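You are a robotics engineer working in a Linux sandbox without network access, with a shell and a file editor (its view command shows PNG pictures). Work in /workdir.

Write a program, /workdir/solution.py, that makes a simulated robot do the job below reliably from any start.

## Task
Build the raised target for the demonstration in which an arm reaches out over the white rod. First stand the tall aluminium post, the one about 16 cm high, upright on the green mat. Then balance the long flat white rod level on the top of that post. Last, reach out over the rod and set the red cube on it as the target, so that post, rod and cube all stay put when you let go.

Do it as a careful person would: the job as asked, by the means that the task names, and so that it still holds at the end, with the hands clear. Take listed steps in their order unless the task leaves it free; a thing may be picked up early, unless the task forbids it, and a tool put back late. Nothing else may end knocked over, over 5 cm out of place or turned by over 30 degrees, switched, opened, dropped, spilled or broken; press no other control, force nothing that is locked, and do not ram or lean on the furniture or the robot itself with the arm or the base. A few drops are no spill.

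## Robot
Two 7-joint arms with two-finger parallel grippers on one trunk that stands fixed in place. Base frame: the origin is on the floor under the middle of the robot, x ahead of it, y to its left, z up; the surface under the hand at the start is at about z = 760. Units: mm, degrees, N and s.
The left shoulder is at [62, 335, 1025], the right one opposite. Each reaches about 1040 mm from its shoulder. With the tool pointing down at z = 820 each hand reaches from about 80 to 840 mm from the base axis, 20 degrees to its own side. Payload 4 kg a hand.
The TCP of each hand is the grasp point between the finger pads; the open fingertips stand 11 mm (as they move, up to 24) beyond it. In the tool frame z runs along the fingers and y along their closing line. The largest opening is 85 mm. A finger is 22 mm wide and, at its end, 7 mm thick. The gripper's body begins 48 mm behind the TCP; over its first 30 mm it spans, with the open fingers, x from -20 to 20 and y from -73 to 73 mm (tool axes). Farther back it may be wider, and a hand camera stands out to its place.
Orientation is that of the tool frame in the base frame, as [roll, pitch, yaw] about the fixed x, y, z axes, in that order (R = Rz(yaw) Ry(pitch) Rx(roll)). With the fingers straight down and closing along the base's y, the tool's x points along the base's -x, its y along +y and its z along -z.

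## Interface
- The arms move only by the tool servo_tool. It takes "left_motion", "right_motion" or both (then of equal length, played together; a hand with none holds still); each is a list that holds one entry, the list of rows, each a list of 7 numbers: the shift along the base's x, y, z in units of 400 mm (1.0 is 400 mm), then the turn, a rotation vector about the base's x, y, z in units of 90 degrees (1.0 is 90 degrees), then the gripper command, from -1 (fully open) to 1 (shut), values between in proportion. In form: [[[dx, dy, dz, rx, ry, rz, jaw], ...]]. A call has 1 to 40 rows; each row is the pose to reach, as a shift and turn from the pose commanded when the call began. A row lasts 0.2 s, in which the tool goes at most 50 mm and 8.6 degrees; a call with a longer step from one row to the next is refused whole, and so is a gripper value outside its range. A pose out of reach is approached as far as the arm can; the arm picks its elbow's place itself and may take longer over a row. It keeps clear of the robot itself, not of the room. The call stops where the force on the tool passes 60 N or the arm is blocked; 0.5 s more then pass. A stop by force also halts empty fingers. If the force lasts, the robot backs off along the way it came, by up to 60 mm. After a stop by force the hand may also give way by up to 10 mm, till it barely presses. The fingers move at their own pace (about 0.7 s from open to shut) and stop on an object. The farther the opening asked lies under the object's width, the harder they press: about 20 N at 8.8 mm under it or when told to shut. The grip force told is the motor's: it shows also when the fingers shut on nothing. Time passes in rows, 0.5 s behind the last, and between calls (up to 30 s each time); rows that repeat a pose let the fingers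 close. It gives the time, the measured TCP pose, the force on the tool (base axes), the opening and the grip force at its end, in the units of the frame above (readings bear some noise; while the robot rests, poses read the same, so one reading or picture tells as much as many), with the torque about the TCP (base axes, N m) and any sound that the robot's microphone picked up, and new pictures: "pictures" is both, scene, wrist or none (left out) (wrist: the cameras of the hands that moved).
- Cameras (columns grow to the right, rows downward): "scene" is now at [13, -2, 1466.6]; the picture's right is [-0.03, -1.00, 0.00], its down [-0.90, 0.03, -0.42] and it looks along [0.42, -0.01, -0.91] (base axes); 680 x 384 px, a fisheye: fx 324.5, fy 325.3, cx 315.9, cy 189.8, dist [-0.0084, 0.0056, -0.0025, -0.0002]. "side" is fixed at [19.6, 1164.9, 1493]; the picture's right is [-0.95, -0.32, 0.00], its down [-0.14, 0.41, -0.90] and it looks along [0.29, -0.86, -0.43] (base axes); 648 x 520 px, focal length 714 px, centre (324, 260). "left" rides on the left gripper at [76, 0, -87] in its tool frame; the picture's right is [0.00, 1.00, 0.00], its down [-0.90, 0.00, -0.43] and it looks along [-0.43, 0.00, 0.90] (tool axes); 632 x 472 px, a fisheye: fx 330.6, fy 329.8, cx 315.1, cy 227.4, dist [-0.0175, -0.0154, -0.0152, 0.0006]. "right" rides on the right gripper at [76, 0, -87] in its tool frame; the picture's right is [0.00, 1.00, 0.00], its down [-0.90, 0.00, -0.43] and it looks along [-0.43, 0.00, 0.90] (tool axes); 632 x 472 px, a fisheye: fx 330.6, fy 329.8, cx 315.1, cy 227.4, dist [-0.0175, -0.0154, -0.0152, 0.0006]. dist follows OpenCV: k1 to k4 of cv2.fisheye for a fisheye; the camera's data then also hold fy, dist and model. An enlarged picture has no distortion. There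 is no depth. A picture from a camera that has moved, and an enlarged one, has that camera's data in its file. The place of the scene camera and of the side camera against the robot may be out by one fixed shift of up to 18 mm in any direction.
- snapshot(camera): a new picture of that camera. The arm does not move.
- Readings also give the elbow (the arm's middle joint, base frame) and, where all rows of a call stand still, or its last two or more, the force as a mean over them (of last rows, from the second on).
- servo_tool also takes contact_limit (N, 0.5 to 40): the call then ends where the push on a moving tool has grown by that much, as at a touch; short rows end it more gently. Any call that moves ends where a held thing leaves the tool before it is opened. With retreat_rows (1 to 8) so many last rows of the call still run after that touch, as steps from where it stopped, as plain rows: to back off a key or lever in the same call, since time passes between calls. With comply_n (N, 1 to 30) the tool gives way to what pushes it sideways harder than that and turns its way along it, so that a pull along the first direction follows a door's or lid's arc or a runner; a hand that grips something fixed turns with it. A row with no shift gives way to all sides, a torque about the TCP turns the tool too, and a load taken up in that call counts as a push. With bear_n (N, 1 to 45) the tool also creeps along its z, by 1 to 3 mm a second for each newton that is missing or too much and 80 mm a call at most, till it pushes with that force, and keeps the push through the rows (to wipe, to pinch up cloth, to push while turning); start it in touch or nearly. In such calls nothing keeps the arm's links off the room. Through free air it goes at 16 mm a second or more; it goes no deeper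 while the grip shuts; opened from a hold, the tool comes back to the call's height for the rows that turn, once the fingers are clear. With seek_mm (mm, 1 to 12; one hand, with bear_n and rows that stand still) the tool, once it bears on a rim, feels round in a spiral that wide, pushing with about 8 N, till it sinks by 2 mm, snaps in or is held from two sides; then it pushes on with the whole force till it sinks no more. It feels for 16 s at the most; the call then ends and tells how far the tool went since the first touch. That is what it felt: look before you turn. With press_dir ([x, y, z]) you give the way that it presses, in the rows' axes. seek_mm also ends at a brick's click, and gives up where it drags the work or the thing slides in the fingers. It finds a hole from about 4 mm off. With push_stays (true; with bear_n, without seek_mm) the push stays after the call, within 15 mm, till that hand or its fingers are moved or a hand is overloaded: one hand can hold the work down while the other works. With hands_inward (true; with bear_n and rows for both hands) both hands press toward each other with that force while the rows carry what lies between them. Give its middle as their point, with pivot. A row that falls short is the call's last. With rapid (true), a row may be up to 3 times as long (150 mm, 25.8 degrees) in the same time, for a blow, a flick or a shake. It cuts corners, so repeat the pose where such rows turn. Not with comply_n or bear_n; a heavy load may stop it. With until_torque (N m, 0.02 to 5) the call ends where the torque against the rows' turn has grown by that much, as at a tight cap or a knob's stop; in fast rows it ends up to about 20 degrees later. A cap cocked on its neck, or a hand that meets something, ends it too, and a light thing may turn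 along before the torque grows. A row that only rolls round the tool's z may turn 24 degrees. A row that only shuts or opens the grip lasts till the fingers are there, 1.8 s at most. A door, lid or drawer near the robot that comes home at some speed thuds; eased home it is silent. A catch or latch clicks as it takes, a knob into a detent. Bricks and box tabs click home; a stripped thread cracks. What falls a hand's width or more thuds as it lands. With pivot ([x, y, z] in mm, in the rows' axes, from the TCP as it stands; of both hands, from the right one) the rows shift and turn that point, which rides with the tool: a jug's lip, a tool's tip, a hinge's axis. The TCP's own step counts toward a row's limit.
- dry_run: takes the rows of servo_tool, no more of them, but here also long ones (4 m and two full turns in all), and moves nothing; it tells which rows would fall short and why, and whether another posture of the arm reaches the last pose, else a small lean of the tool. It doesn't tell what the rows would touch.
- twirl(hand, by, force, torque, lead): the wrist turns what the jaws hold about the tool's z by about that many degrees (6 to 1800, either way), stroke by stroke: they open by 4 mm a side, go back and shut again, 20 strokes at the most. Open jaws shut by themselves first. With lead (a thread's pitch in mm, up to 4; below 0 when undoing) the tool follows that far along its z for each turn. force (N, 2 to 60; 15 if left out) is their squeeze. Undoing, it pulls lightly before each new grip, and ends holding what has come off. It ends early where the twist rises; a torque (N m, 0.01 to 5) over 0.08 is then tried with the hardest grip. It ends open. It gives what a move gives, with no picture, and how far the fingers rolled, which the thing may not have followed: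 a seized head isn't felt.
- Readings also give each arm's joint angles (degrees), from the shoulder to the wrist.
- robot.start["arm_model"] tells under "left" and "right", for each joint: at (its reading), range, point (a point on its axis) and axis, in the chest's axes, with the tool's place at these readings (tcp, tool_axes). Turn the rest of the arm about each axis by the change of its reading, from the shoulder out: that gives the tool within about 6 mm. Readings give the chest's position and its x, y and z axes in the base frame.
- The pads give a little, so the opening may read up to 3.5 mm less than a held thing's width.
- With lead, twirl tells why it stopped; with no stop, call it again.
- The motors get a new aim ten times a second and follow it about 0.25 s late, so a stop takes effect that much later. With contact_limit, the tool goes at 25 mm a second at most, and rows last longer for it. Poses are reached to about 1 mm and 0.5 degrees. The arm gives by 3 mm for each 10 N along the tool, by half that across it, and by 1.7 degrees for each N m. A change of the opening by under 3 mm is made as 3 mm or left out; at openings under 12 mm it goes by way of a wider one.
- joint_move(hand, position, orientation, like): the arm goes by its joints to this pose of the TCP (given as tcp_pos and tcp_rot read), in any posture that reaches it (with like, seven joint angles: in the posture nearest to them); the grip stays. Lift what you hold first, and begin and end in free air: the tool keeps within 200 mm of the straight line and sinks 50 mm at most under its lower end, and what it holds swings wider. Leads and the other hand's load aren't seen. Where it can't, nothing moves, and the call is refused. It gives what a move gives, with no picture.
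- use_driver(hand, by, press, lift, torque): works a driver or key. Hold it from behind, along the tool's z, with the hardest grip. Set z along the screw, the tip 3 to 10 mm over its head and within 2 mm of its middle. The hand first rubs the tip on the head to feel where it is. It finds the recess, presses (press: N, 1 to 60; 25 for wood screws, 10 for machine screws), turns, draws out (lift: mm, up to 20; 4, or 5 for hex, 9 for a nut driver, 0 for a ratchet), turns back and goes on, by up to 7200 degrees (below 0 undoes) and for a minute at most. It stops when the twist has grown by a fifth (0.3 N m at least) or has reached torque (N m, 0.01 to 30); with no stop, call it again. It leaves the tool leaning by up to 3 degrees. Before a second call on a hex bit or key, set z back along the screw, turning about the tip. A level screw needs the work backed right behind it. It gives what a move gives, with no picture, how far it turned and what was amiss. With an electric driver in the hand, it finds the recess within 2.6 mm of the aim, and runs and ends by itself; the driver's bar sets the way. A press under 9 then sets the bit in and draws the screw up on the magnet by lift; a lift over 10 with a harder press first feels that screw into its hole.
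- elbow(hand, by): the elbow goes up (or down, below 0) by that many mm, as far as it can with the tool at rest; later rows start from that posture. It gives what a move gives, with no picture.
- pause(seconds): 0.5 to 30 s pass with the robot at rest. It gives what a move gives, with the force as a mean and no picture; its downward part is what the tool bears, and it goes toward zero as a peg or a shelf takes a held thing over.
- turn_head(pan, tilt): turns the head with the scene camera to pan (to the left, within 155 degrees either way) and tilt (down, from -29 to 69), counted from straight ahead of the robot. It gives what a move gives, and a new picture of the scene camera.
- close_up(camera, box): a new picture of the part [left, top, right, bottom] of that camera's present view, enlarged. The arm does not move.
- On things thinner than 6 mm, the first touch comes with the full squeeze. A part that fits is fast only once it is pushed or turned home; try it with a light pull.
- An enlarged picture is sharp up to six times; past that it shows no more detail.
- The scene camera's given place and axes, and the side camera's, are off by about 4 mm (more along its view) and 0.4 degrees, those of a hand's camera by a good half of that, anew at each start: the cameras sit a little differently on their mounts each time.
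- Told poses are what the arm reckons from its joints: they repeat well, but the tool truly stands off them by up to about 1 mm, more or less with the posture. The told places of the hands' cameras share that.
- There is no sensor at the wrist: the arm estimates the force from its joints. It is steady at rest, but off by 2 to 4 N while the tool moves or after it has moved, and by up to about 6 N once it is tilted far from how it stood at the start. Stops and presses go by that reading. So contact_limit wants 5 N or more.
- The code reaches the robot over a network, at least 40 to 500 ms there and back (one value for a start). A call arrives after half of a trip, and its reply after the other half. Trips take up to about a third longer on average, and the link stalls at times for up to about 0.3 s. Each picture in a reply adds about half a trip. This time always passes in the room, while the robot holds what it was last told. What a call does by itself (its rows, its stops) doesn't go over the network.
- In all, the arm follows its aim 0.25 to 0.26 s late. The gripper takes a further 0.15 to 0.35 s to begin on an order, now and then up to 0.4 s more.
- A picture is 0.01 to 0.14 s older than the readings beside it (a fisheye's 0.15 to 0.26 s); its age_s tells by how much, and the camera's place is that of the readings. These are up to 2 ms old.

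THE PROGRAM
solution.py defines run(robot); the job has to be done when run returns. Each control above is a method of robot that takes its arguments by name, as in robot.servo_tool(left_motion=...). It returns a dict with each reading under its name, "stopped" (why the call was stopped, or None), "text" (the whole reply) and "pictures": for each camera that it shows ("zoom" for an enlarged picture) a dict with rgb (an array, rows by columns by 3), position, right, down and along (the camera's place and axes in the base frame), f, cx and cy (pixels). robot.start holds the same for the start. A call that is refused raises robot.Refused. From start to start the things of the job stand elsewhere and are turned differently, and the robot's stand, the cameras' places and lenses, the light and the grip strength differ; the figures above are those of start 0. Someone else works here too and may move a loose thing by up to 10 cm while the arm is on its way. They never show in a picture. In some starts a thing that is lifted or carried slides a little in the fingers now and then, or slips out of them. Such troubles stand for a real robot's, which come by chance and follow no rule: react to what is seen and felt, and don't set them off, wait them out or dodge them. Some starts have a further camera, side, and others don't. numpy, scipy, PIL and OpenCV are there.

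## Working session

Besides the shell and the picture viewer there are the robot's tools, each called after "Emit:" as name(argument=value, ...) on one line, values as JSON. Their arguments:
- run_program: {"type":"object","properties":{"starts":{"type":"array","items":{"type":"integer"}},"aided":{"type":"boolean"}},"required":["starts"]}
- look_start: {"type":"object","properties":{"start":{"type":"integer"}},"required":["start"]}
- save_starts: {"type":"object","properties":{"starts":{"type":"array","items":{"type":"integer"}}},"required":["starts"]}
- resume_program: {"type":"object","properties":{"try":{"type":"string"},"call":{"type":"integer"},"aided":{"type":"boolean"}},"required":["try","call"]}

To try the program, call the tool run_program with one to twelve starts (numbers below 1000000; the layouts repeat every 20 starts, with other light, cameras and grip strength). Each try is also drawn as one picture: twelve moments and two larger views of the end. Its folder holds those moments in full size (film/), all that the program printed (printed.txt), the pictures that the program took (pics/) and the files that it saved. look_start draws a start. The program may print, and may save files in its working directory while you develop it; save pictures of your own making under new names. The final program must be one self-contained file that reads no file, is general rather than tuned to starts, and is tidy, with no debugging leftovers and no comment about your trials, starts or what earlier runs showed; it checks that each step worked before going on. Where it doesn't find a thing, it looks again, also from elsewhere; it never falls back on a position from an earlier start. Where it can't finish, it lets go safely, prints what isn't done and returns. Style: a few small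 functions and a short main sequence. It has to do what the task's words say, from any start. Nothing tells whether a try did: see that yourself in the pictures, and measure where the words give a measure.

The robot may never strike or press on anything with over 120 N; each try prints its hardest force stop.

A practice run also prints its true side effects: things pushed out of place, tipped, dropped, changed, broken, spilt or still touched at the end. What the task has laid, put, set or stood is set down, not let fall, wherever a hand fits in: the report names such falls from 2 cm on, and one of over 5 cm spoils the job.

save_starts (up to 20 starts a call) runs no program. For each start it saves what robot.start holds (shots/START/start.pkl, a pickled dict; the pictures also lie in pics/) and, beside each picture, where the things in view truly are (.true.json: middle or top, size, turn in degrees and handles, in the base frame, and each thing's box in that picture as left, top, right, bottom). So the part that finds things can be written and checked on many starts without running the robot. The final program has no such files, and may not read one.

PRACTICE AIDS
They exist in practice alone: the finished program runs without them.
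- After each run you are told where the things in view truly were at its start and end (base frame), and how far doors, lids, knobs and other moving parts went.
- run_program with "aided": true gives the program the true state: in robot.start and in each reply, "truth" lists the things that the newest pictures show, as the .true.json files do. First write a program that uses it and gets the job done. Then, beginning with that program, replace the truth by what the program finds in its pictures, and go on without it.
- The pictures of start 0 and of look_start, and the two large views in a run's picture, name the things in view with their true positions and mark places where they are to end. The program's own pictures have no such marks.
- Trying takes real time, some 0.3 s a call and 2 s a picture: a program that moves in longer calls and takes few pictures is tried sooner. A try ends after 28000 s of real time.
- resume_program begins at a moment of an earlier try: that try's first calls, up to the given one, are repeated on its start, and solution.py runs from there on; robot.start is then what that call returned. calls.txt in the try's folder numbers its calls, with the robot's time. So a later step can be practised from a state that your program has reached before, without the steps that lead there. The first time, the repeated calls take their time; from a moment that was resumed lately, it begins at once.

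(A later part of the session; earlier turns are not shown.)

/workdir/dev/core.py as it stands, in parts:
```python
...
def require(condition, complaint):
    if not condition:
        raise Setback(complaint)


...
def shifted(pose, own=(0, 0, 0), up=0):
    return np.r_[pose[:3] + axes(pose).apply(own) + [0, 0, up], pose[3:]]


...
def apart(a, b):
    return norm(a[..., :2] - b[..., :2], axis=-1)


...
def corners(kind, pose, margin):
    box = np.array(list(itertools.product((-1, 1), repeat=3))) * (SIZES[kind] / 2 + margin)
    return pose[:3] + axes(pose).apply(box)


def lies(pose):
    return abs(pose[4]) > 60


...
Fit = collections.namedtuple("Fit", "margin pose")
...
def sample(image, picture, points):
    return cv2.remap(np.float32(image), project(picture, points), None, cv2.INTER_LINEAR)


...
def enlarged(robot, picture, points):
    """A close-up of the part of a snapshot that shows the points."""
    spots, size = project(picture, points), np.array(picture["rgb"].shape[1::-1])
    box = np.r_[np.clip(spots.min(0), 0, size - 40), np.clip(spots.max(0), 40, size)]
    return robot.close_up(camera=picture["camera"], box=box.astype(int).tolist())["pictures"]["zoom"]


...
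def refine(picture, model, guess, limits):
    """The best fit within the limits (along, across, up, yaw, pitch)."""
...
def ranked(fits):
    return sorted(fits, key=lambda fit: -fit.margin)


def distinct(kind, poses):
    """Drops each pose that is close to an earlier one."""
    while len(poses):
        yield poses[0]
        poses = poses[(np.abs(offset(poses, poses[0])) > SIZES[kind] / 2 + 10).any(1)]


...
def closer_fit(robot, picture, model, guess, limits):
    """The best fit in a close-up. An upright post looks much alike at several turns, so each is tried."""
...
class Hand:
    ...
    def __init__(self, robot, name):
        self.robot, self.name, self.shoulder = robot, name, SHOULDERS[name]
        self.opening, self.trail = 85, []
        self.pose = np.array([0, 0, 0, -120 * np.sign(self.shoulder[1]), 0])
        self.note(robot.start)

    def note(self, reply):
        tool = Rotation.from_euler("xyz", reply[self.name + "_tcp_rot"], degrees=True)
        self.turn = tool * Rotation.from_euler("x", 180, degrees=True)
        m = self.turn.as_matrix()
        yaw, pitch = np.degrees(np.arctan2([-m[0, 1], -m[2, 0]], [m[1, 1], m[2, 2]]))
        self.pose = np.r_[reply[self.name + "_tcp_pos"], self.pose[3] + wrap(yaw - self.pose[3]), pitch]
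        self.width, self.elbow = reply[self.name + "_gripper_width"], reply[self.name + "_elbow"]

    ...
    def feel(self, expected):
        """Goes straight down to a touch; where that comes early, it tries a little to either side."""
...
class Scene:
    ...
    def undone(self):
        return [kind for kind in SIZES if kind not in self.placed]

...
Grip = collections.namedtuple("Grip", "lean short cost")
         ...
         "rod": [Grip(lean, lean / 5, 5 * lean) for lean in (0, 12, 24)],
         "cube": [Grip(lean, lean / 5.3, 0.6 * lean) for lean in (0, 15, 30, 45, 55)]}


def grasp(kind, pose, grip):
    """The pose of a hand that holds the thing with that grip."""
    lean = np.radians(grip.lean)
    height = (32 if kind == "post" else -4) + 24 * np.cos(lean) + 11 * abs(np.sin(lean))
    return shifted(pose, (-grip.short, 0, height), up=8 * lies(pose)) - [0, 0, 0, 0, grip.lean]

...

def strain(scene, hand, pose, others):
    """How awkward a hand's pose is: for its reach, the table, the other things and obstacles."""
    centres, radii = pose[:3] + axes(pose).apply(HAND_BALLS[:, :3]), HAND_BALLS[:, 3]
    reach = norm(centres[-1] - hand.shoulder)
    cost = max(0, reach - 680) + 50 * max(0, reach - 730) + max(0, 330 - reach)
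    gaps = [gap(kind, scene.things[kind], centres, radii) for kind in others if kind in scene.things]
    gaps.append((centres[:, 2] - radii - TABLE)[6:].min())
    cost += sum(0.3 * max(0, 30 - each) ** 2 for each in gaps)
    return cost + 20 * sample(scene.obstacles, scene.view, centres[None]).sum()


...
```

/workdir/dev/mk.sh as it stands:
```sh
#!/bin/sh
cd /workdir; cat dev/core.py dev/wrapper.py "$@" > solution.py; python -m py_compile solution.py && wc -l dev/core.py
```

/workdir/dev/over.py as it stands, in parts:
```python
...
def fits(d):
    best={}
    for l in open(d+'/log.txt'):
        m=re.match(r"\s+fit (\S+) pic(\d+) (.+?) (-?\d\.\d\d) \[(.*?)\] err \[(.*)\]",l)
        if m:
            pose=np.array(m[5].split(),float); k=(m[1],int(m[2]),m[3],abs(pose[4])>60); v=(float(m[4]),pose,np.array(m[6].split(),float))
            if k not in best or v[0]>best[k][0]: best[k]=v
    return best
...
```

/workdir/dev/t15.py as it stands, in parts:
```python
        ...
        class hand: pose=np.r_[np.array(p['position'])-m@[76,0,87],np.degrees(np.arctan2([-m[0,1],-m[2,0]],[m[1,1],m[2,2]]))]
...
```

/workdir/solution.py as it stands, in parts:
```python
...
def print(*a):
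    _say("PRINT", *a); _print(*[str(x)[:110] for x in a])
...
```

```bash
cd /workdir; head -30 runs/023_start31/log.txt | cut -c1-230; echo; head -24 runs/023_start24/log.txt | cut -c1-230; echo;  head -24 runs/023_start23/log.txt | cut -c1-230
```

```text
   TRUTH post [ 607. -228.  840.  106.    0.]
   TRUTH rod [ 420. -149.  764.    3.    0.]
   TRUTH cube [ 690. -290.  775.  101.    0.]
#1 1.4 survey>park servo_tool right [ 461.7 -423.6 1080.1] [ 180.    0. -180.] w 85.1 F [0. 0. 0.] e 1422 q [  27   19   57   86  -16   84 -150]  
#2 5.7 survey>park servo_tool right [ 424.4 -494.4 1079.2] [-180.    0.   99.] w 85.1 F [-1. -0.  1.] e 1248 q [  21   57  122   88  -54  118 -175]  
PRINT Setback: row 1 steps farther than a row can; nothing moved
#4 7.2 survey>park servo_tool right [ 421.9 -495.8 1078.6] [180.   0.  98.] w 85.1 F [-1. -0.  1.] e 1248 q [  22   57  122   89  -54  117 -176]  
#5 8.6 survey>park servo_tool right [ 419.  -498.2 1076.8] [180.   0.  97.] w 85.1 F [-1. -0.  1.] e 1244 q [  21   58  123   89  -54  117 -175]  
#6 20.1 survey>park joint_move right [ 379.7 -580.1 1079.9] [180.   0.  -0.] w 85.1 F [1. 1. 0.] e 1435 q [-38  13   0  85   0  82  38]  
#7 21.0 survey>park servo_tool left [ 539.8   61.2 1080.3] [ 180.    0. -180.] w 85.1 F [-1.  1. -2.] e 1368 q [ 20  36 -22  52  12  94 143]  
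#8 25.6 survey>park servo_tool left [ 456.2  331.  1080.1] [-180.   -0.  -86.] w 85.1 F [-0. -3. -2.] e 1437 q [-2 12 -1 87  0 81 87]  
#9 30.0 survey>park servo_tool left [ 380.6  580.1 1079.5] [180.   0.  -0.] w 85.1 F [-1.  0. -3.] e 1433 q [-22  14  21  86  -5  82  44]  
#10 31.9 survey>park joint_move left [ 379.8  579.9 1079.8] [180.   0.   0.] w 85.1 F [-1.  1. -2.] e 1435 q [-37  13   1  85   0  82  38]  
   fit survey pic0 post 0.47 [ 640.3 -238.3  822.1 -163.6    0. ] err [ 33.3 -10.3 -17.9   0.4]
   fit survey pic0 post 0.39 [ 634.8 -248.6  820.   -20.7    0. ] err [ 27.8 -20.6 -20.  -36.7]
   fit survey pic0 post 0.44 [ 611.5 -227.5  850.1   14.8    0. ] err [ 4.5  0.5 10.1 -1.2]
   fit survey pic0 post 0.31 [ 626.7 -217.   834.   157.6    0. ] err [ 19.7  11.   -6.  -38.4]
   fit survey pic1 post 0.23 [ 650.6 -258.   802.8 -201.9    0. ] err [ 43.6 -30.  -37.2 -37.9]
   fit survey pic1 post 0.38 [ 620.7 -235.   838.7 -171.6    0. ] err [13.7 -7.  -1.3 -7.6]
   fit survey pic1 post 0.68 [ 632.9 -238.   828.  -164.8    0. ] err [ 25.9 -10.  -12.   -0.8]
   fit survey pic1 post 0.34 [ 630.6 -234.6  830.9 -155.6    0. ] err [23.6 -6.6 -9.1  8.4]
   fit survey pic1 post 0.28 [ 646.6 -236.   804.2 -137.     0. ] err [ 39.6  -8.  -35.8  27. ]
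   fit survey pic0 post 0.38 [ 639.1 -251.3  781.3  157.7   90. ] err [ 32.1 -23.3 -58.7 -38.3]
   fit survey pic0 post 0.36 [ 699.7 -275.4  770.8  -21.6   90. ] err [ 92.7 -47.4 -69.2 -37.6]
   fit survey pic0 post 0.32 [ 685.  -236.9  760.8  -19.9   90. ] err [ 78.   -8.9 -79.2 -35.9]
   fit survey pic0 post 0.00 [ 468.4 -428.8  760.9   24.3   90. ] err [-138.6 -200.8  -79.1    8.3]
   fit survey pic2 post 0.24 [ 644.6 -257.2  771.4  157.7   90. ] err [ 37.6 -29.2 -68.6 -38.3]
   fit survey pic3 post 0.19 [ 688.  -239.1  767.3  -20.3   90. ] err [ 81.  -11.1 -72.7 -36.3]
   fit survey pic0 rod 0.77 [ 434.6 -151.5  764.8    2.5    0. ] err [14.5 -3.3  0.8 -0.5]
   fit survey pic0 rod 0.55 [ 346.4 -156.3  764.7    2.8    0. ] err [-73.9  -3.4   0.7  -0.2]

   TRUTH post [ 666. -275.  840.  -62.    0.]
   TRUTH rod [ 439. -152.  764.   -2.    0.]
   TRUTH cube [ 579. -240.  775.  -87.    0.]
#1 4.2 survey>park servo_tool right [ 420.5 -464.  1100.1] [-180.    0.  104.] w 85.2 F [ 1.  2. -1.] e 1269 q [  27   54  122   87  -50  118 -175]  
PRINT Setback: row 1 steps farther than a row can; nothing moved
#3 5.9 survey>park servo_tool right [ 417.6 -467.  1098.6] [180.   0. 102.] w 85.2 F [-0.  1. -0.] e 1268 q [  27   54  123   88  -50  117 -176]  
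#4 7.3 survey>park servo_tool right [ 416.1 -468.4 1096.8] [180.   0. 101.] w 85.2 F [ 2.  2. -0.] e 1264 q [  26   55  124   88  -50  118 -176]  
#5 19.0 survey>park joint_move right [ 379.9 -579.8 1080.3] [-180.    0.   -0.] w 85.2 F [ 1.  2. -0.] e 1434 q [-37  13   1  85   0  82  38]  
#6 20.0 survey>park servo_tool left [ 540.5   55.5 1080.7] [180.   0. 180.] w 85.2 F [-1.  1.  1.] e 1365 q [ 20  36 -22  51  13  94 143]  
#7 24.6 survey>park servo_tool left [ 456.2  328.7 1080.1] [-180.   -0.  -86.] w 85.2 F [-2.  0.  0.] e 1437 q [-1 12 -2 87  0 81 86]  
#8 29.0 survey>park servo_tool left [ 380.6  579.8 1079.5] [180.   0.  -0.] w 85.2 F [-1.  0.  1.] e 1434 q [-22  13  21  86  -5  82  43]  
#9 31.1 survey>park joint_move left [ 379.9  580.3 1080.2] [180.   0.  -0.] w 85.2 F [0. 2. 0.] e 1434 q [-37  13   2  85   0  82  39]  
   fit survey pic0 post 0.48 [ 673.6 -270.6  834.  -152.3    0. ] err [ 7.6  4.4 -6.  -0.3]
   fit survey pic0 post 0.47 [ 680.8 -273.7  826.6   27.4    0. ] err [ 14.8   1.3 -13.4  -0.6]
   fit survey pic0 post 0.44 [ 647.5 -259.1  858.    29.2    0. ] err [-18.5  15.9  18.    1.2]
   fit survey pic0 post 0.44 [ 649.1 -259.9  856.4   28.9    0. ] err [-16.9  15.1  16.4   0.9]
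   fit survey pic1 post 0.29 [ 672.3 -279.7  823.9 -179.8    0. ] err [  6.3  -4.7 -16.1 -27.8]
   fit survey pic1 post 0.38 [ 661.4 -270.2  841.9 -160.3    0. ] err [-4.6  4.8  1.9 -8.3]
   fit survey pic1 post 0.72 [ 662.9 -268.4  841.2 -151.4    0. ] err [-3.1  6.6  1.2  0.6]
   fit survey pic1 post 0.40 [ 658.4 -264.6  845.6 -144.3    0. ] err [-7.6 10.4  5.6  7.7]
   fit survey pic1 post 0.22 [ 692.4 -266.1  814.6 -113.2    0. ] err [ 26.4   8.9 -25.4  38.8]
   fit survey pic0 post 0.36 [ 685.8 -293.1  797.7  156.2   90. ] err [ 19.8 -18.1 -42.3  38.2]
   fit survey pic0 post 0.38 [ 714.8 -273.7  768.5  158.5   90. ] err [ 48.8   1.3 -71.5  40.5]
   fit survey pic0 post 0.00 [ 454.2 -418.8  761.  -155.9   90. ] err [-211.8 -143.8  -79.    -3.9]

   TRUTH post [1000.  -65.  840.  -87.    0.]
   TRUTH rod [311. 196. 764. -81.   0.]
   TRUTH cube [ 691. -180.  775.  126.    0.]
#1 4.6 survey>park servo_tool right [ 397.8 -395.3 1090.4] [-180.   -0.   86.] w 85.0 F [-1.  1. -1.] e 1443 q [-43   7 -36  93   4  82  93]  
#2 9.1 survey>park servo_tool right [ 379.9 -579.5 1080. ] [180.   0.   0.] w 85.0 F [-0. -0. -1.] e 1433 q [-52  14 -18  85   4  82  34]  
#3 11.1 survey>park joint_move right [ 380.2 -579.3 1079.9] [180.   0.  -0.] w 85.0 F [-1. -2. -2.] e 1435 q [-39  13  -1  85   0  82  38]  
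#4 15.7 survey>park servo_tool left [ 389.3  411.  1115.9] [180.  -0. -86.] w 85.0 F [ 3. -2.  1.] e 1443 q [-58   7 -50  89   5  87  94]  
#5 20.2 survey>park servo_tool left [ 380.   580.3 1080.2] [-180.    0.   -0.] w 85.0 F [ 1. -0.  1.] e 1431 q [-61  16 -31  84   8  82  30]  
#6 22.6 survey>park joint_move left [ 380.1  580.  1079.7] [-180.    0.   -0.] w 85.0 F [ 1. -0.  1.] e 1435 q [-39  13  -1  85   1  82  38]  
   fit survey pic0 post 0.50 [974.2 -67.2 854.5  -3.    0. ] err [-25.8  -2.2  14.5  -6. ]
   fit survey pic0 post 0.49 [969.4 -66.8 857.6  87.    0. ] err [-30.6  -1.8  17.6  -6. ]
   fit survey pic0 post 0.48 [1004.8  -69.5  832.7   -3.     0. ] err [ 4.8 -4.5 -7.3 -6. ]
   fit survey pic0 post 0.39 [1047.1  -73.2  826.    -4.1    0. ] err [ 47.1  -8.2 -14.   -7.1]
   fit survey pic1 post 0.29 [956.6 -78.  861.1 -29.    0. ] err [-43.4 -13.   21.1 -32. ]
   fit survey pic1 post 0.43 [984.2 -73.8 843.  -11.    0. ] err [-15.8  -8.8   3.  -14. ]
   fit survey pic1 post 0.69 [984.9 -69.2 841.1   2.6   0. ] err [-15.1  -4.2   1.1  -0.4]
   fit survey pic1 post 0.60 [987.2 -68.9 839.8   5.    0. ] err [-12.8  -3.9  -0.2   2. ]
   fit survey pic1 post 0.27 [951.  -59.9 861.3  23.    0. ] err [-49.    5.1  21.3  20. ]
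   fit survey pic2 post 0.27 [1022.9  -60.4  815.5  -29.1    0. ] err [ 22.9   4.6 -24.5 -32.1]
   fit survey pic2 post 0.44 [987.1 -74.2 841.2 -11.1   0. ] err [-12.9  -9.2   1.2 -14.1]
   fit survey pic2 post 0.69 [985.5 -69.4 840.6   2.2   0. ] err [-14.5  -4.4   0.6  -0.8]
   fit survey pic2 post 0.60 [1004.5  -70.1  829.5    5.     0. ] err [  4.5  -5.1 -10.5   2. ]
   fit survey pic2 post 0.23 [1016.5  -69.7  820.6   26.4    0. ] err [ 16.5  -4.7 -19.4  23.4]
   fit survey pic0 post 0.00 [ 439.  -322.5  761.3 -155.8   90. ] err [-561.  -257.5  -78.7   21.2]
```

```bash
cd /workdir; cp dev/core.py dev/core_v3.py; python - <<'E'
p='dev/core.py'; s=open(p).read()
old='''        self.pose = np.array([0, 0, 0, -120 * np.sign(self.shoulder[1]), 0])
        self.note(robot.start)
'''
new='''        # The yaw counts on past half a turn with the wrist's joint, so that going to zero unwinds it.
        wrist = robot.start[name + "_joint angles"][-1]
        self.pose = np.array([0, 0, 0, -wrist * np.sign(self.shoulder[1]), 0])
        self.note(robot.start)
'''
assert old in s; open(p,'w').write(s.replace(old,new))
E
awk 'length>110 {print FILENAME":"FNR": "length": "$0}' dev/core.py; python -m pyflakes dev/core.py 2>&1 | head; awk 'length>100' dev/core.py | wc -l
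```

```text
dev/core.py:208: 111:     return sample(green | (brightness < 0.2 * np.percentile(brightness, 95)), picture, body[None]).mean() < 0.4
dev/core.py:212: 112:     """The gradient of redness or brightness, scaled so that faint edges count almost as much as strong ones."""
dev/core.py:310: 114:     margin, pose = ranked(closer_fit(robot, picture, model, guess, limits) for guess in distinct(kind, rivals))[0]
dev/core.py:475: 111:         fit = refine(enlarged(self.robot, self.view, corners(kind, pose, 70)), model, pose, (30, 30, 15, 5, 0))
dev/core.py:487: 113:         fits = ranked(Fit(fit.margin - 0.15 * rank, fit.pose) for rank, fit in enumerate(fits) if fit.margin > 0)
dev/core.py:561: 121: HAND_BALLS = np.array([(0, side * y, z, r) for side in (-1, 1) for y, z, r in ((39, -8, 13), (49, 28, 22), (45, 60, 28))]
dev/core.py:562: 116:                       + [(0, 0, 110, 42), (-48, 0, 100, 28), (80, 0, 98, 25), (58, 25, 155, 26), (58, -25, 155, 26),
dev/core.py:589: 117:         upside_down = lies(pose) and apart(shifted(pose, (0, 0, 80)), scene.post_foot) < apart(pose, scene.post_foot)
dev/core.py:699: 112:     require(hand.feel(place) and hand.pose[2] < place[2] + 14, f"the {kind} does not come to rest on its place")
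dev/core.py:733: 113:     print("Not in place: " + ", ".join(scene.undone()) if scene.undone() else "Post, rod and cube are in place.")
python3.13: No module named pyflakes
37
```

```bash
cd /workdir; python - <<'E'
p='dev/core.py'; s=open(p).read()
def rep(old,new):
    global s
    assert s.count(old)==1,(old,s.count(old)); s=s.replace(old,new)
rep('''    return sample(green | (brightness < 0.2 * np.percentile(brightness, 95)), picture, body[None]).mean() < 0.4
''','''    dark = brightness < 0.2 * np.percentile(brightness, 95)
    return sample(green | dark, picture, body[None]).mean() < 0.4
''')
rep('''    """The gradient of redness or brightness, scaled so that faint edges count almost as much as strong ones."""
''','''    """The gradient of redness or brightness, scaled so that faint edges count almost like strong ones."""
''')
rep('''    margin, pose = ranked(closer_fit(robot, picture, model, guess, limits) for guess in distinct(kind, rivals))[0]
''','''    fits = ranked(closer_fit(robot, picture, model, guess, limits) for guess in distinct(kind, rivals))
    margin, pose = fits[0]
''')
rep('''        fit = refine(enlarged(self.robot, self.view, corners(kind, pose, 70)), model, pose, (30, 30, 15, 5, 0))
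''','''        zoom = enlarged(self.robot, self.view, corners(kind, pose, 70))
        fit = refine(zoom, model, pose, (30, 30, 15, 5, 0))
''')
rep('''        fits = ranked(Fit(fit.margin - 0.15 * rank, fit.pose) for rank, fit in enumerate(fits) if fit.margin > 0)
        if fits:
            self.things[kind] = fits[0].pose
''','''        fits = [Fit(fit.margin - 0.15 * rank, fit.pose) for rank, fit in enumerate(fits) if fit.margin > 0]
        if fits:
            self.things[kind] = ranked(fits)[0].pose
''')
rep('''HAND_BALLS = np.array([(0, side * y, z, r) for side in (-1, 1) for y, z, r in ((39, -8, 13), (49, 28, 22), (45, 60, 28))]
                      + [(0, 0, 110, 42), (-48, 0, 100, 28), (80, 0, 98, 25), (58, 25, 155, 26), (58, -25, 155, 26),
                         (0, 0, 170, 46), (0, 0, 240, 48), (0, 0, 310, 55)], float)


def strain''','''def strain''')
rep('''         "cube": [Grip(lean, lean / 5.3, 0.6 * lean) for lean in (0, 15, 30, 45, 55)]}
''','''         "cube": [Grip(lean, lean / 5.3, 0.6 * lean) for lean in (0, 15, 30, 45, 55)]}

# The hand's shape as balls (x, y, z, radius): six for the open fingers, then palm, camera and wrist.
HAND_BALLS = np.array([(0, -39, -8, 13), (0, -49, 28, 22), (0, -45, 60, 28),
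                       (0, 39, -8, 13), (0, 49, 28, 22), (0, 45, 60, 28),
                       (0, 0, 110, 42), (-48, 0, 100, 28), (80, 0, 98, 25), (58, 25, 155, 26),
                       (58, -25, 155, 26), (0, 0, 170, 46), (0, 0, 240, 48), (0, 0, 310, 55)], float)
''')
rep('''        upside_down = lies(pose) and apart(shifted(pose, (0, 0, 80)), scene.post_foot) < apart(pose, scene.post_foot)
''','''        top = shifted(pose, (0, 0, 80))
        upside_down = lies(pose) and apart(top, scene.post_foot) < apart(pose, scene.post_foot)
''')
rep('''    require(hand.feel(place) and hand.pose[2] < place[2] + 14, f"the {kind} does not come to rest on its place")
''','''    require(hand.feel(place) and hand.pose[2] < place[2] + 14, f"the {kind} does not rest on its place")
''')
rep('''    print("Not in place: " + ", ".join(scene.undone()) if scene.undone() else "Post, rod and cube are in place.")
''','''    if scene.undone():
        print("Not in place:", ", ".join(scene.undone()))
    else:
        print("Post, rod and cube are in place.")
''')
open(p,'w').write(s)
E
awk 'length>110 {print FILENAME":"FNR": "length": "$0}' dev/core.py
python - <<'E'
import ast,re
s=open('/workdir/dev/core.py').read(); t=ast.parse(s)
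names=[n.name for n in ast.walk(t) if isinstance(n,(ast.FunctionDef,ast.ClassDef))]
for n in names:
    if len(re.findall(r'\b'+n+r'\b',s))<2: print('unused',n)
print(len(names))
E
cp dev/core.py solution.py; python -m py_compile solution.py; cat dev/summ.py
```

```text
unused run
82
import sys,re,glob,numpy as np
from collections import defaultdict
for d in sys.argv[1:]:
    L=open(d+'/log.txt').read().split('\n'); best=defaultdict(dict); T={}
    print('==',d)
    for i,l in enumerate(L):
        m=re.match(r"\s+fit (\S+) pic(\d+) (.+?) (-?\d\.\d\d) ",l)
        if m:
            k=(m[1],m[3]); best[k][m[2]]=max(best[k].get(m[2],-1),float(m[4]))
        m=re.match(r"\s+TRUTH (\w+) \[(.*)\]",l)
        if m: T[m[1]]=np.array(m[2].split(),float)
        if l.startswith('PLAN'): print('  ',re.sub(r'\.\d|(?<=\d)\.| +(?= )','',l))
        if l.startswith('PRINT Setback'):
            prev=[x for x in L[:i] if x.startswith('#')][-1]
            print('   !',l[15:90].replace('the commanded pose is',''),'|',re.sub(' +',' ',prev)[:60],'|',' '.join('%s%s'%(k,v.astype(int).tolist()) for k,v in T.items()))
    print('   scores',' '.join('%s:%s %d-%d'%(k[0][:4],k[1][:6],100*min(v.values()),100*max(v.values())) for k,v in best.items() if k[0]!='survey'))
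    if len(T)==3:
        a=np.radians(T['rod'][3]); R=np.array([[np.cos(a),np.sin(a)],[-np.sin(a),np.cos(a)]])
        print('   end: post z/tilt',T['post'][[2,4]],'rod-post',(R@(T['rod'][:2]-T['post'][:2])).round(1),T['rod'][[2,4]],'cube-rod',(R@(T['cube'][:2]-T['rod'][:2])).round(1),T['cube'][[2,4]])
    print('  ',*[re.sub(' +',' ',l) for l in L if l.startswith('CENTRED')])
```

Emit:
run_program(starts=[24,31], aided=false)

```text
start 24: the program ran to its end; ended at 259 s after 106 calls; force stops 0; side effects: none; picture: runs/024_start24/film.png
truly, at the start (base frame, mm): aluminium profile post middle [666.0, -275.0, 840.0], turned -62.0 degrees; green grid mat middle [736.0, 60.0, 761.0], turned -90.0 degrees; white rod middle [439.0, -152.0, 764.0], turned -2.0 degrees; aluminium post top top [666.0, -275.0, 920.0], turned -64.0 degrees; red cube middle [579.0, -240.0, 775.0], turned -87.0 degrees; grey ball stand middle [698.0, 67.0, 794.0], turned -90.0 degrees; grave key middle [487.0, -409.0, 791.0], slid to -0.0 (shut 0.0, open 3.0); esc key middle [507.0, -399.0, 793.0], slid to -0.0 (shut 0.0, open 3.0); tab key middle [472.0, -422.0, 790.0], slid to -0.0 (shut 0.0, open 3.0); one key middle [496.0, -426.0, 791.0], slid to -0.0 (shut 0.0, open 3.0); caps key middle [456.0, -432.0, 788.0], slid to -0.0 (shut 0.0, open 3.0); media web key middle [535.0, -390.0, 793.0], slid to -0.0 (shut 0.0, open 1.0); letter q key middle [483.0, -443.0, 790.0], slid to -0.0 (shut 0.0, open 3.0); two key middle [504.0, -443.0, 791.0], slid to -0.0 (shut 0.0, open 3.0); function one key middle [524.0, -433.0, 793.0], slid to -0.0 (shut 0.0, open 3.0); shift key middle [442.0, -445.0, 787.0], slid to -0.0 (shut 0.0, open 3.0)
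truly, at the end (base frame, mm): aluminium profile post middle [580.0, 146.0, 843.0], turned -30.0 degrees; green grid mat middle [736.0, 60.0, 761.0], turned -90.0 degrees; white rod middle [583.0, 147.0, 927.0], turned -91.0 degrees; aluminium post top top [580.0, 146.0, 923.0], turned -32.0 degrees; red cube middle [582.0, 149.0, 940.0], turned -1.0 degrees; space key middle [479.0, -562.0, 785.0], slid to -0.0 (shut 0.0, open 3.0); alt key middle [444.0, -492.0, 785.0], slid to -0.0 (shut 0.0, open 3.0); letter v key middle [481.0, -524.0, 787.0], slid to -0.0 (shut 0.0, open 3.0); letter b key middle [490.0, -541.0, 787.0], slid to -0.0 (shut 0.0, open 3.0); letter c key middle [473.0, -507.0, 787.0], slid to -0.0 (shut 0.0, open 3.0); letter n key middle [498.0, -558.0, 787.0], slid to -0.0 (shut 0.0, open 3.0); letter x key middle [464.0, -490.0, 787.0], slid to -0.0 (shut 0.0, open 3.0); fn key middle [433.0, -471.0, 785.0], slid to -0.0 (shut 0.0, open 3.0); letter m key middle [507.0, -575.0, 787.0], slid to -0.0 (shut 0.0, open 3.0); letter z key middle [456.0, -473.0, 787.0], slid to -0.0 (shut 0.0, open 3.0); letter g key middle [502.0, -524.0, 788.0], slid to -0.0 (shut 0.0, open 3.0)
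truly, parts that move: grave key slides from 0 (shut) to 3 (open) mm: -0 at the start, -0 to -0 on the way, -0 at the end; esc key slides from 0 (shut) to 3 (open) mm: -0 at the start, -0 to -0 on the way, -0 at the end; tab key slides from 0 (shut) to 3 (open) mm: -0 at the start, -0 to -0 on the way, -0 at the end; one key slides from 0 (shut) to 3 (open) mm: -0 at the start, -0 to -0 on the way, -0 at the end; caps key slides from 0 (shut) to 3 (open) mm: -0 at the start, -0 to -0 on the way, -0 at the end; media web key slides from 0 (shut) to 1 (open) mm: -0 at the start, -0 to -0 on the way, -0 at the end; letter q key slides from 0 (shut) to 3 (open) mm: -0 at the start, -0 to -0 on the way, -0 at the end; two key slides from 0 (shut) to 3 (open) mm: -0 at the start, -0 to -0 on the way, -0 at the end
Post, rod and cube are in place.

start 31: the program ran to its end; ended at 767 s after 325 calls; force stops 0; side effects: none; picture: runs/024_start31/film.png
truly, at the start (base frame, mm): aluminium profile post middle [607.0, -228.0, 840.0], turned 106.0 degrees; green grid mat middle [736.0, 60.0, 761.0], turned -90.0 degrees; white rod middle [420.0, -149.0, 764.0], turned 3.0 degrees; aluminium post top top [607.0, -228.0, 920.0], turned 104.0 degrees; red cube middle [690.0, -290.0, 775.0], turned 101.0 degrees; grave key middle [487.0, -409.0, 791.0], slid to -0.0 (shut 0.0, open 3.0); tab key middle [472.0, -422.0, 790.0], slid to -0.0 (shut 0.0, open 3.0); one key middle [496.0, -426.0, 791.0], slid to -0.0 (shut 0.0, open 3.0); esc key middle [507.0, -399.0, 793.0], slid to -0.0 (shut 0.0, open 3.0); letter q key middle [483.0, -443.0, 790.0], slid to -0.0 (shut 0.0, open 3.0); caps key middle [456.0, -432.0, 788.0], slid to -0.0 (shut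 0.0, open 3.0); two key middle [504.0, -443.0, 791.0], slid to -0.0 (shut 0.0, open 3.0); letter a key middle [468.0, -456.0, 788.0], slid to -0.0 (shut 0.0, open 3.0); function one key middle [524.0, -433.0, 793.0], slid to -0.0 (shut 0.0, open 3.0); letter w key middle [492.0, -460.0, 790.0], slid to -0.0 (shut 0.0, open 3.0); shift key middle [442.0, -445.0, 787.0], slid to -0.0 (shut 0.0, open 3.0)
truly, at the end (base frame, mm): aluminium profile post middle [593.0, 139.0, 843.0], turned 0.0 degrees; green grid mat middle [736.0, 60.0, 761.0], turned -90.0 degrees; white rod middle [592.0, 137.0, 927.0], turned -90.0 degrees; aluminium post top top [593.0, 139.0, 923.0], turned -2.0 degrees; red cube middle [592.0, 135.0, 940.0], turned 180.0 degrees; space key middle [479.0, -562.0, 785.0], slid to -0.0 (shut 0.0, open 3.0); alt key middle [444.0, -492.0, 785.0], slid to -0.0 (shut 0.0, open 3.0); letter v key middle [481.0, -524.0, 787.0], slid to -0.0 (shut 0.0, open 3.0); letter b key middle [490.0, -541.0, 787.0], slid to -0.0 (shut 0.0, open 3.0); letter c key middle [473.0, -507.0, 787.0], slid to -0.0 (shut 0.0, open 3.0); letter n key middle [498.0, -558.0, 787.0], slid to -0.0 (shut 0.0, open 3.0); letter x key middle [464.0, -490.0, 787.0], slid to -0.0 (shut 0.0, open 3.0); fn key middle [433.0, -471.0, 785.0], slid to -0.0 (shut 0.0, open 3.0); letter m key middle [507.0, -575.0, 787.0], slid to -0.0 (shut 0.0, open 3.0); letter g key middle [502.0, -524.0, 788.0], slid to -0.0 (shut 0.0, open 3.0); letter z key middle [456.0, -473.0, 787.0], slid to -0.0 (shut 0.0, open 3.0)
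truly, parts that move: grave key slides from 0 (shut) to 3 (open) mm: -0 at the start, -0 to -0 on the way, -0 at the end; tab key slides from 0 (shut) to 3 (open) mm: -0 at the start, -0 to -0 on the way, -0 at the end; one key slides from 0 (shut) to 3 (open) mm: -0 at the start, -0 to -0 on the way, -0 at the end; esc key slides from 0 (shut) to 3 (open) mm: -0 at the start, -0 to -0 on the way, -0 at the end; letter q key slides from 0 (shut) to 3 (open) mm: -0 at the start, -0 to -0 on the way, -0 at the end; caps key slides from 0 (shut) to 3 (open) mm: -0 at the start, -0 to -0 on the way, -0 at the end; two key slides from 0 (shut) to 3 (open) mm: -0 at the start, -0 to -0 on the way, -0 at the end; letter a key slides from 0 (shut) to 3 (open) mm: -0 at the start, -0 to -0 on the way, -0 at the end
Setback: stopped in row 5 (left hand): the held thing left the tool; the commanded pose is now the measured one
Setback: stopped in row 16 (left hand): the held thing left the tool; the commanded pose is now the measured one
Setback: the post in the hand is not where it was expected
Setback: stopped in row 2 (left hand): the held thing left the tool; the commanded pose is now the measured one
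Setback: stopped in row 12 (right hand): the held thing left the tool; the commanded pose is now the measured one
Setback: stopped in row 11 (right hand): the held thing left the tool; the commanded pose is now the measured one
Post, rod and cube are in place.
```

View /workdir/runs/024_start31/film.png

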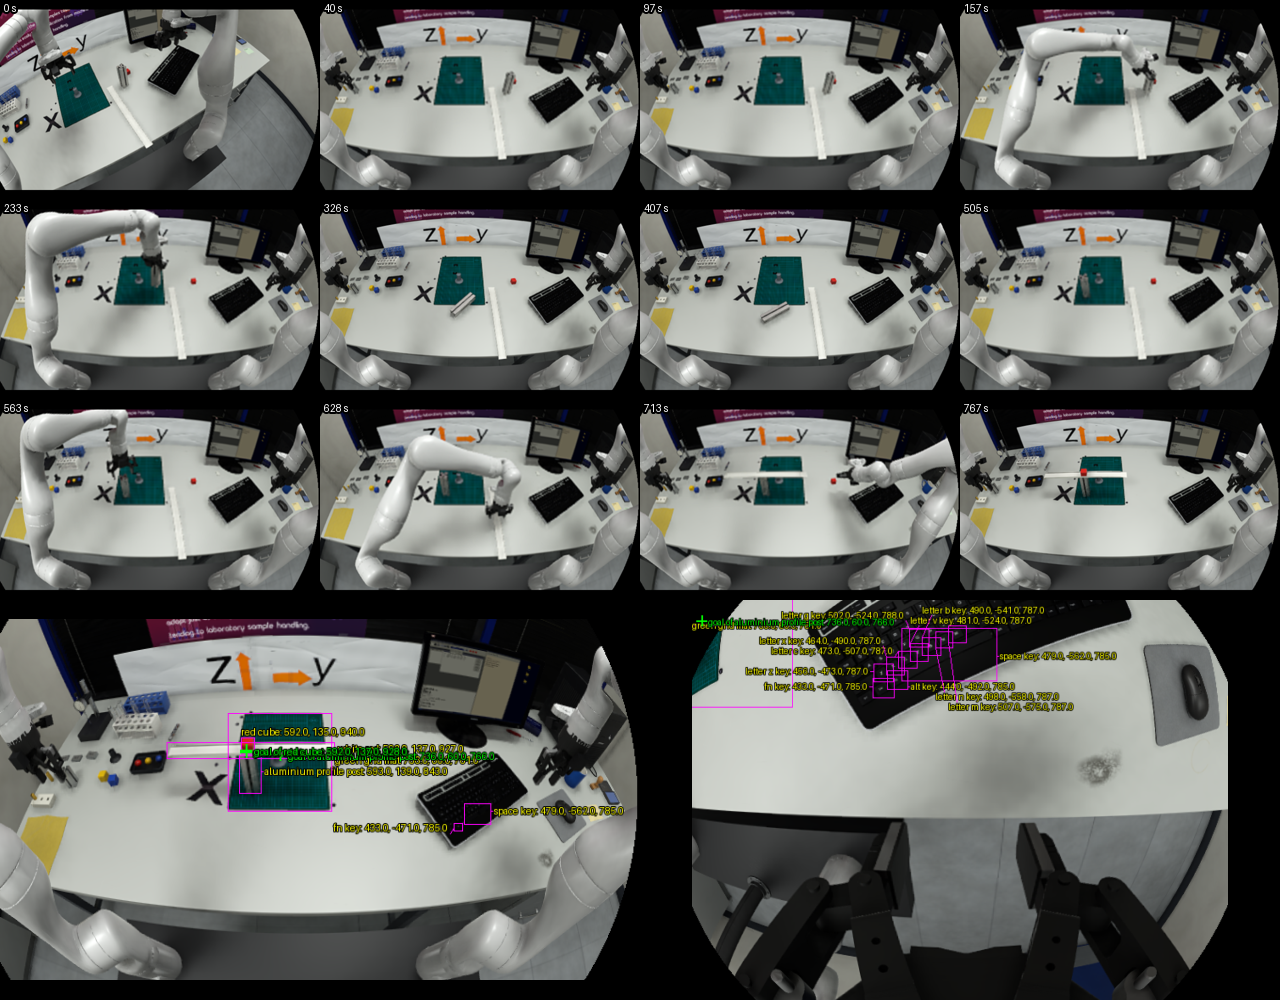

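```bash
cd /workdir; ls runs/024_start31 runs/024_start31/film; head -5 runs/024_start31/calls.txt | cut -c1-250; grep -n -i "left the tool\|stopped" runs/024_start31/calls.txt | cut -c1-250 | head -20
```

```text
runs/024_start31:
calls.txt
film
film.png
pics
printed.txt
solution.py

runs/024_start31/film:
00_0s.png
01_40s.png
02_97s.png
03_157s.png
04_233s.png
05_326s.png
06_407s.png
07_505s.png
08_563s.png
09_628s.png
10_713s.png
11_767s.png
1 1.4 s servo_tool
2 5.6 s servo_tool
3 9.9 s servo_tool
4 12.2 s joint_move
5 13.1 s servo_tool
```

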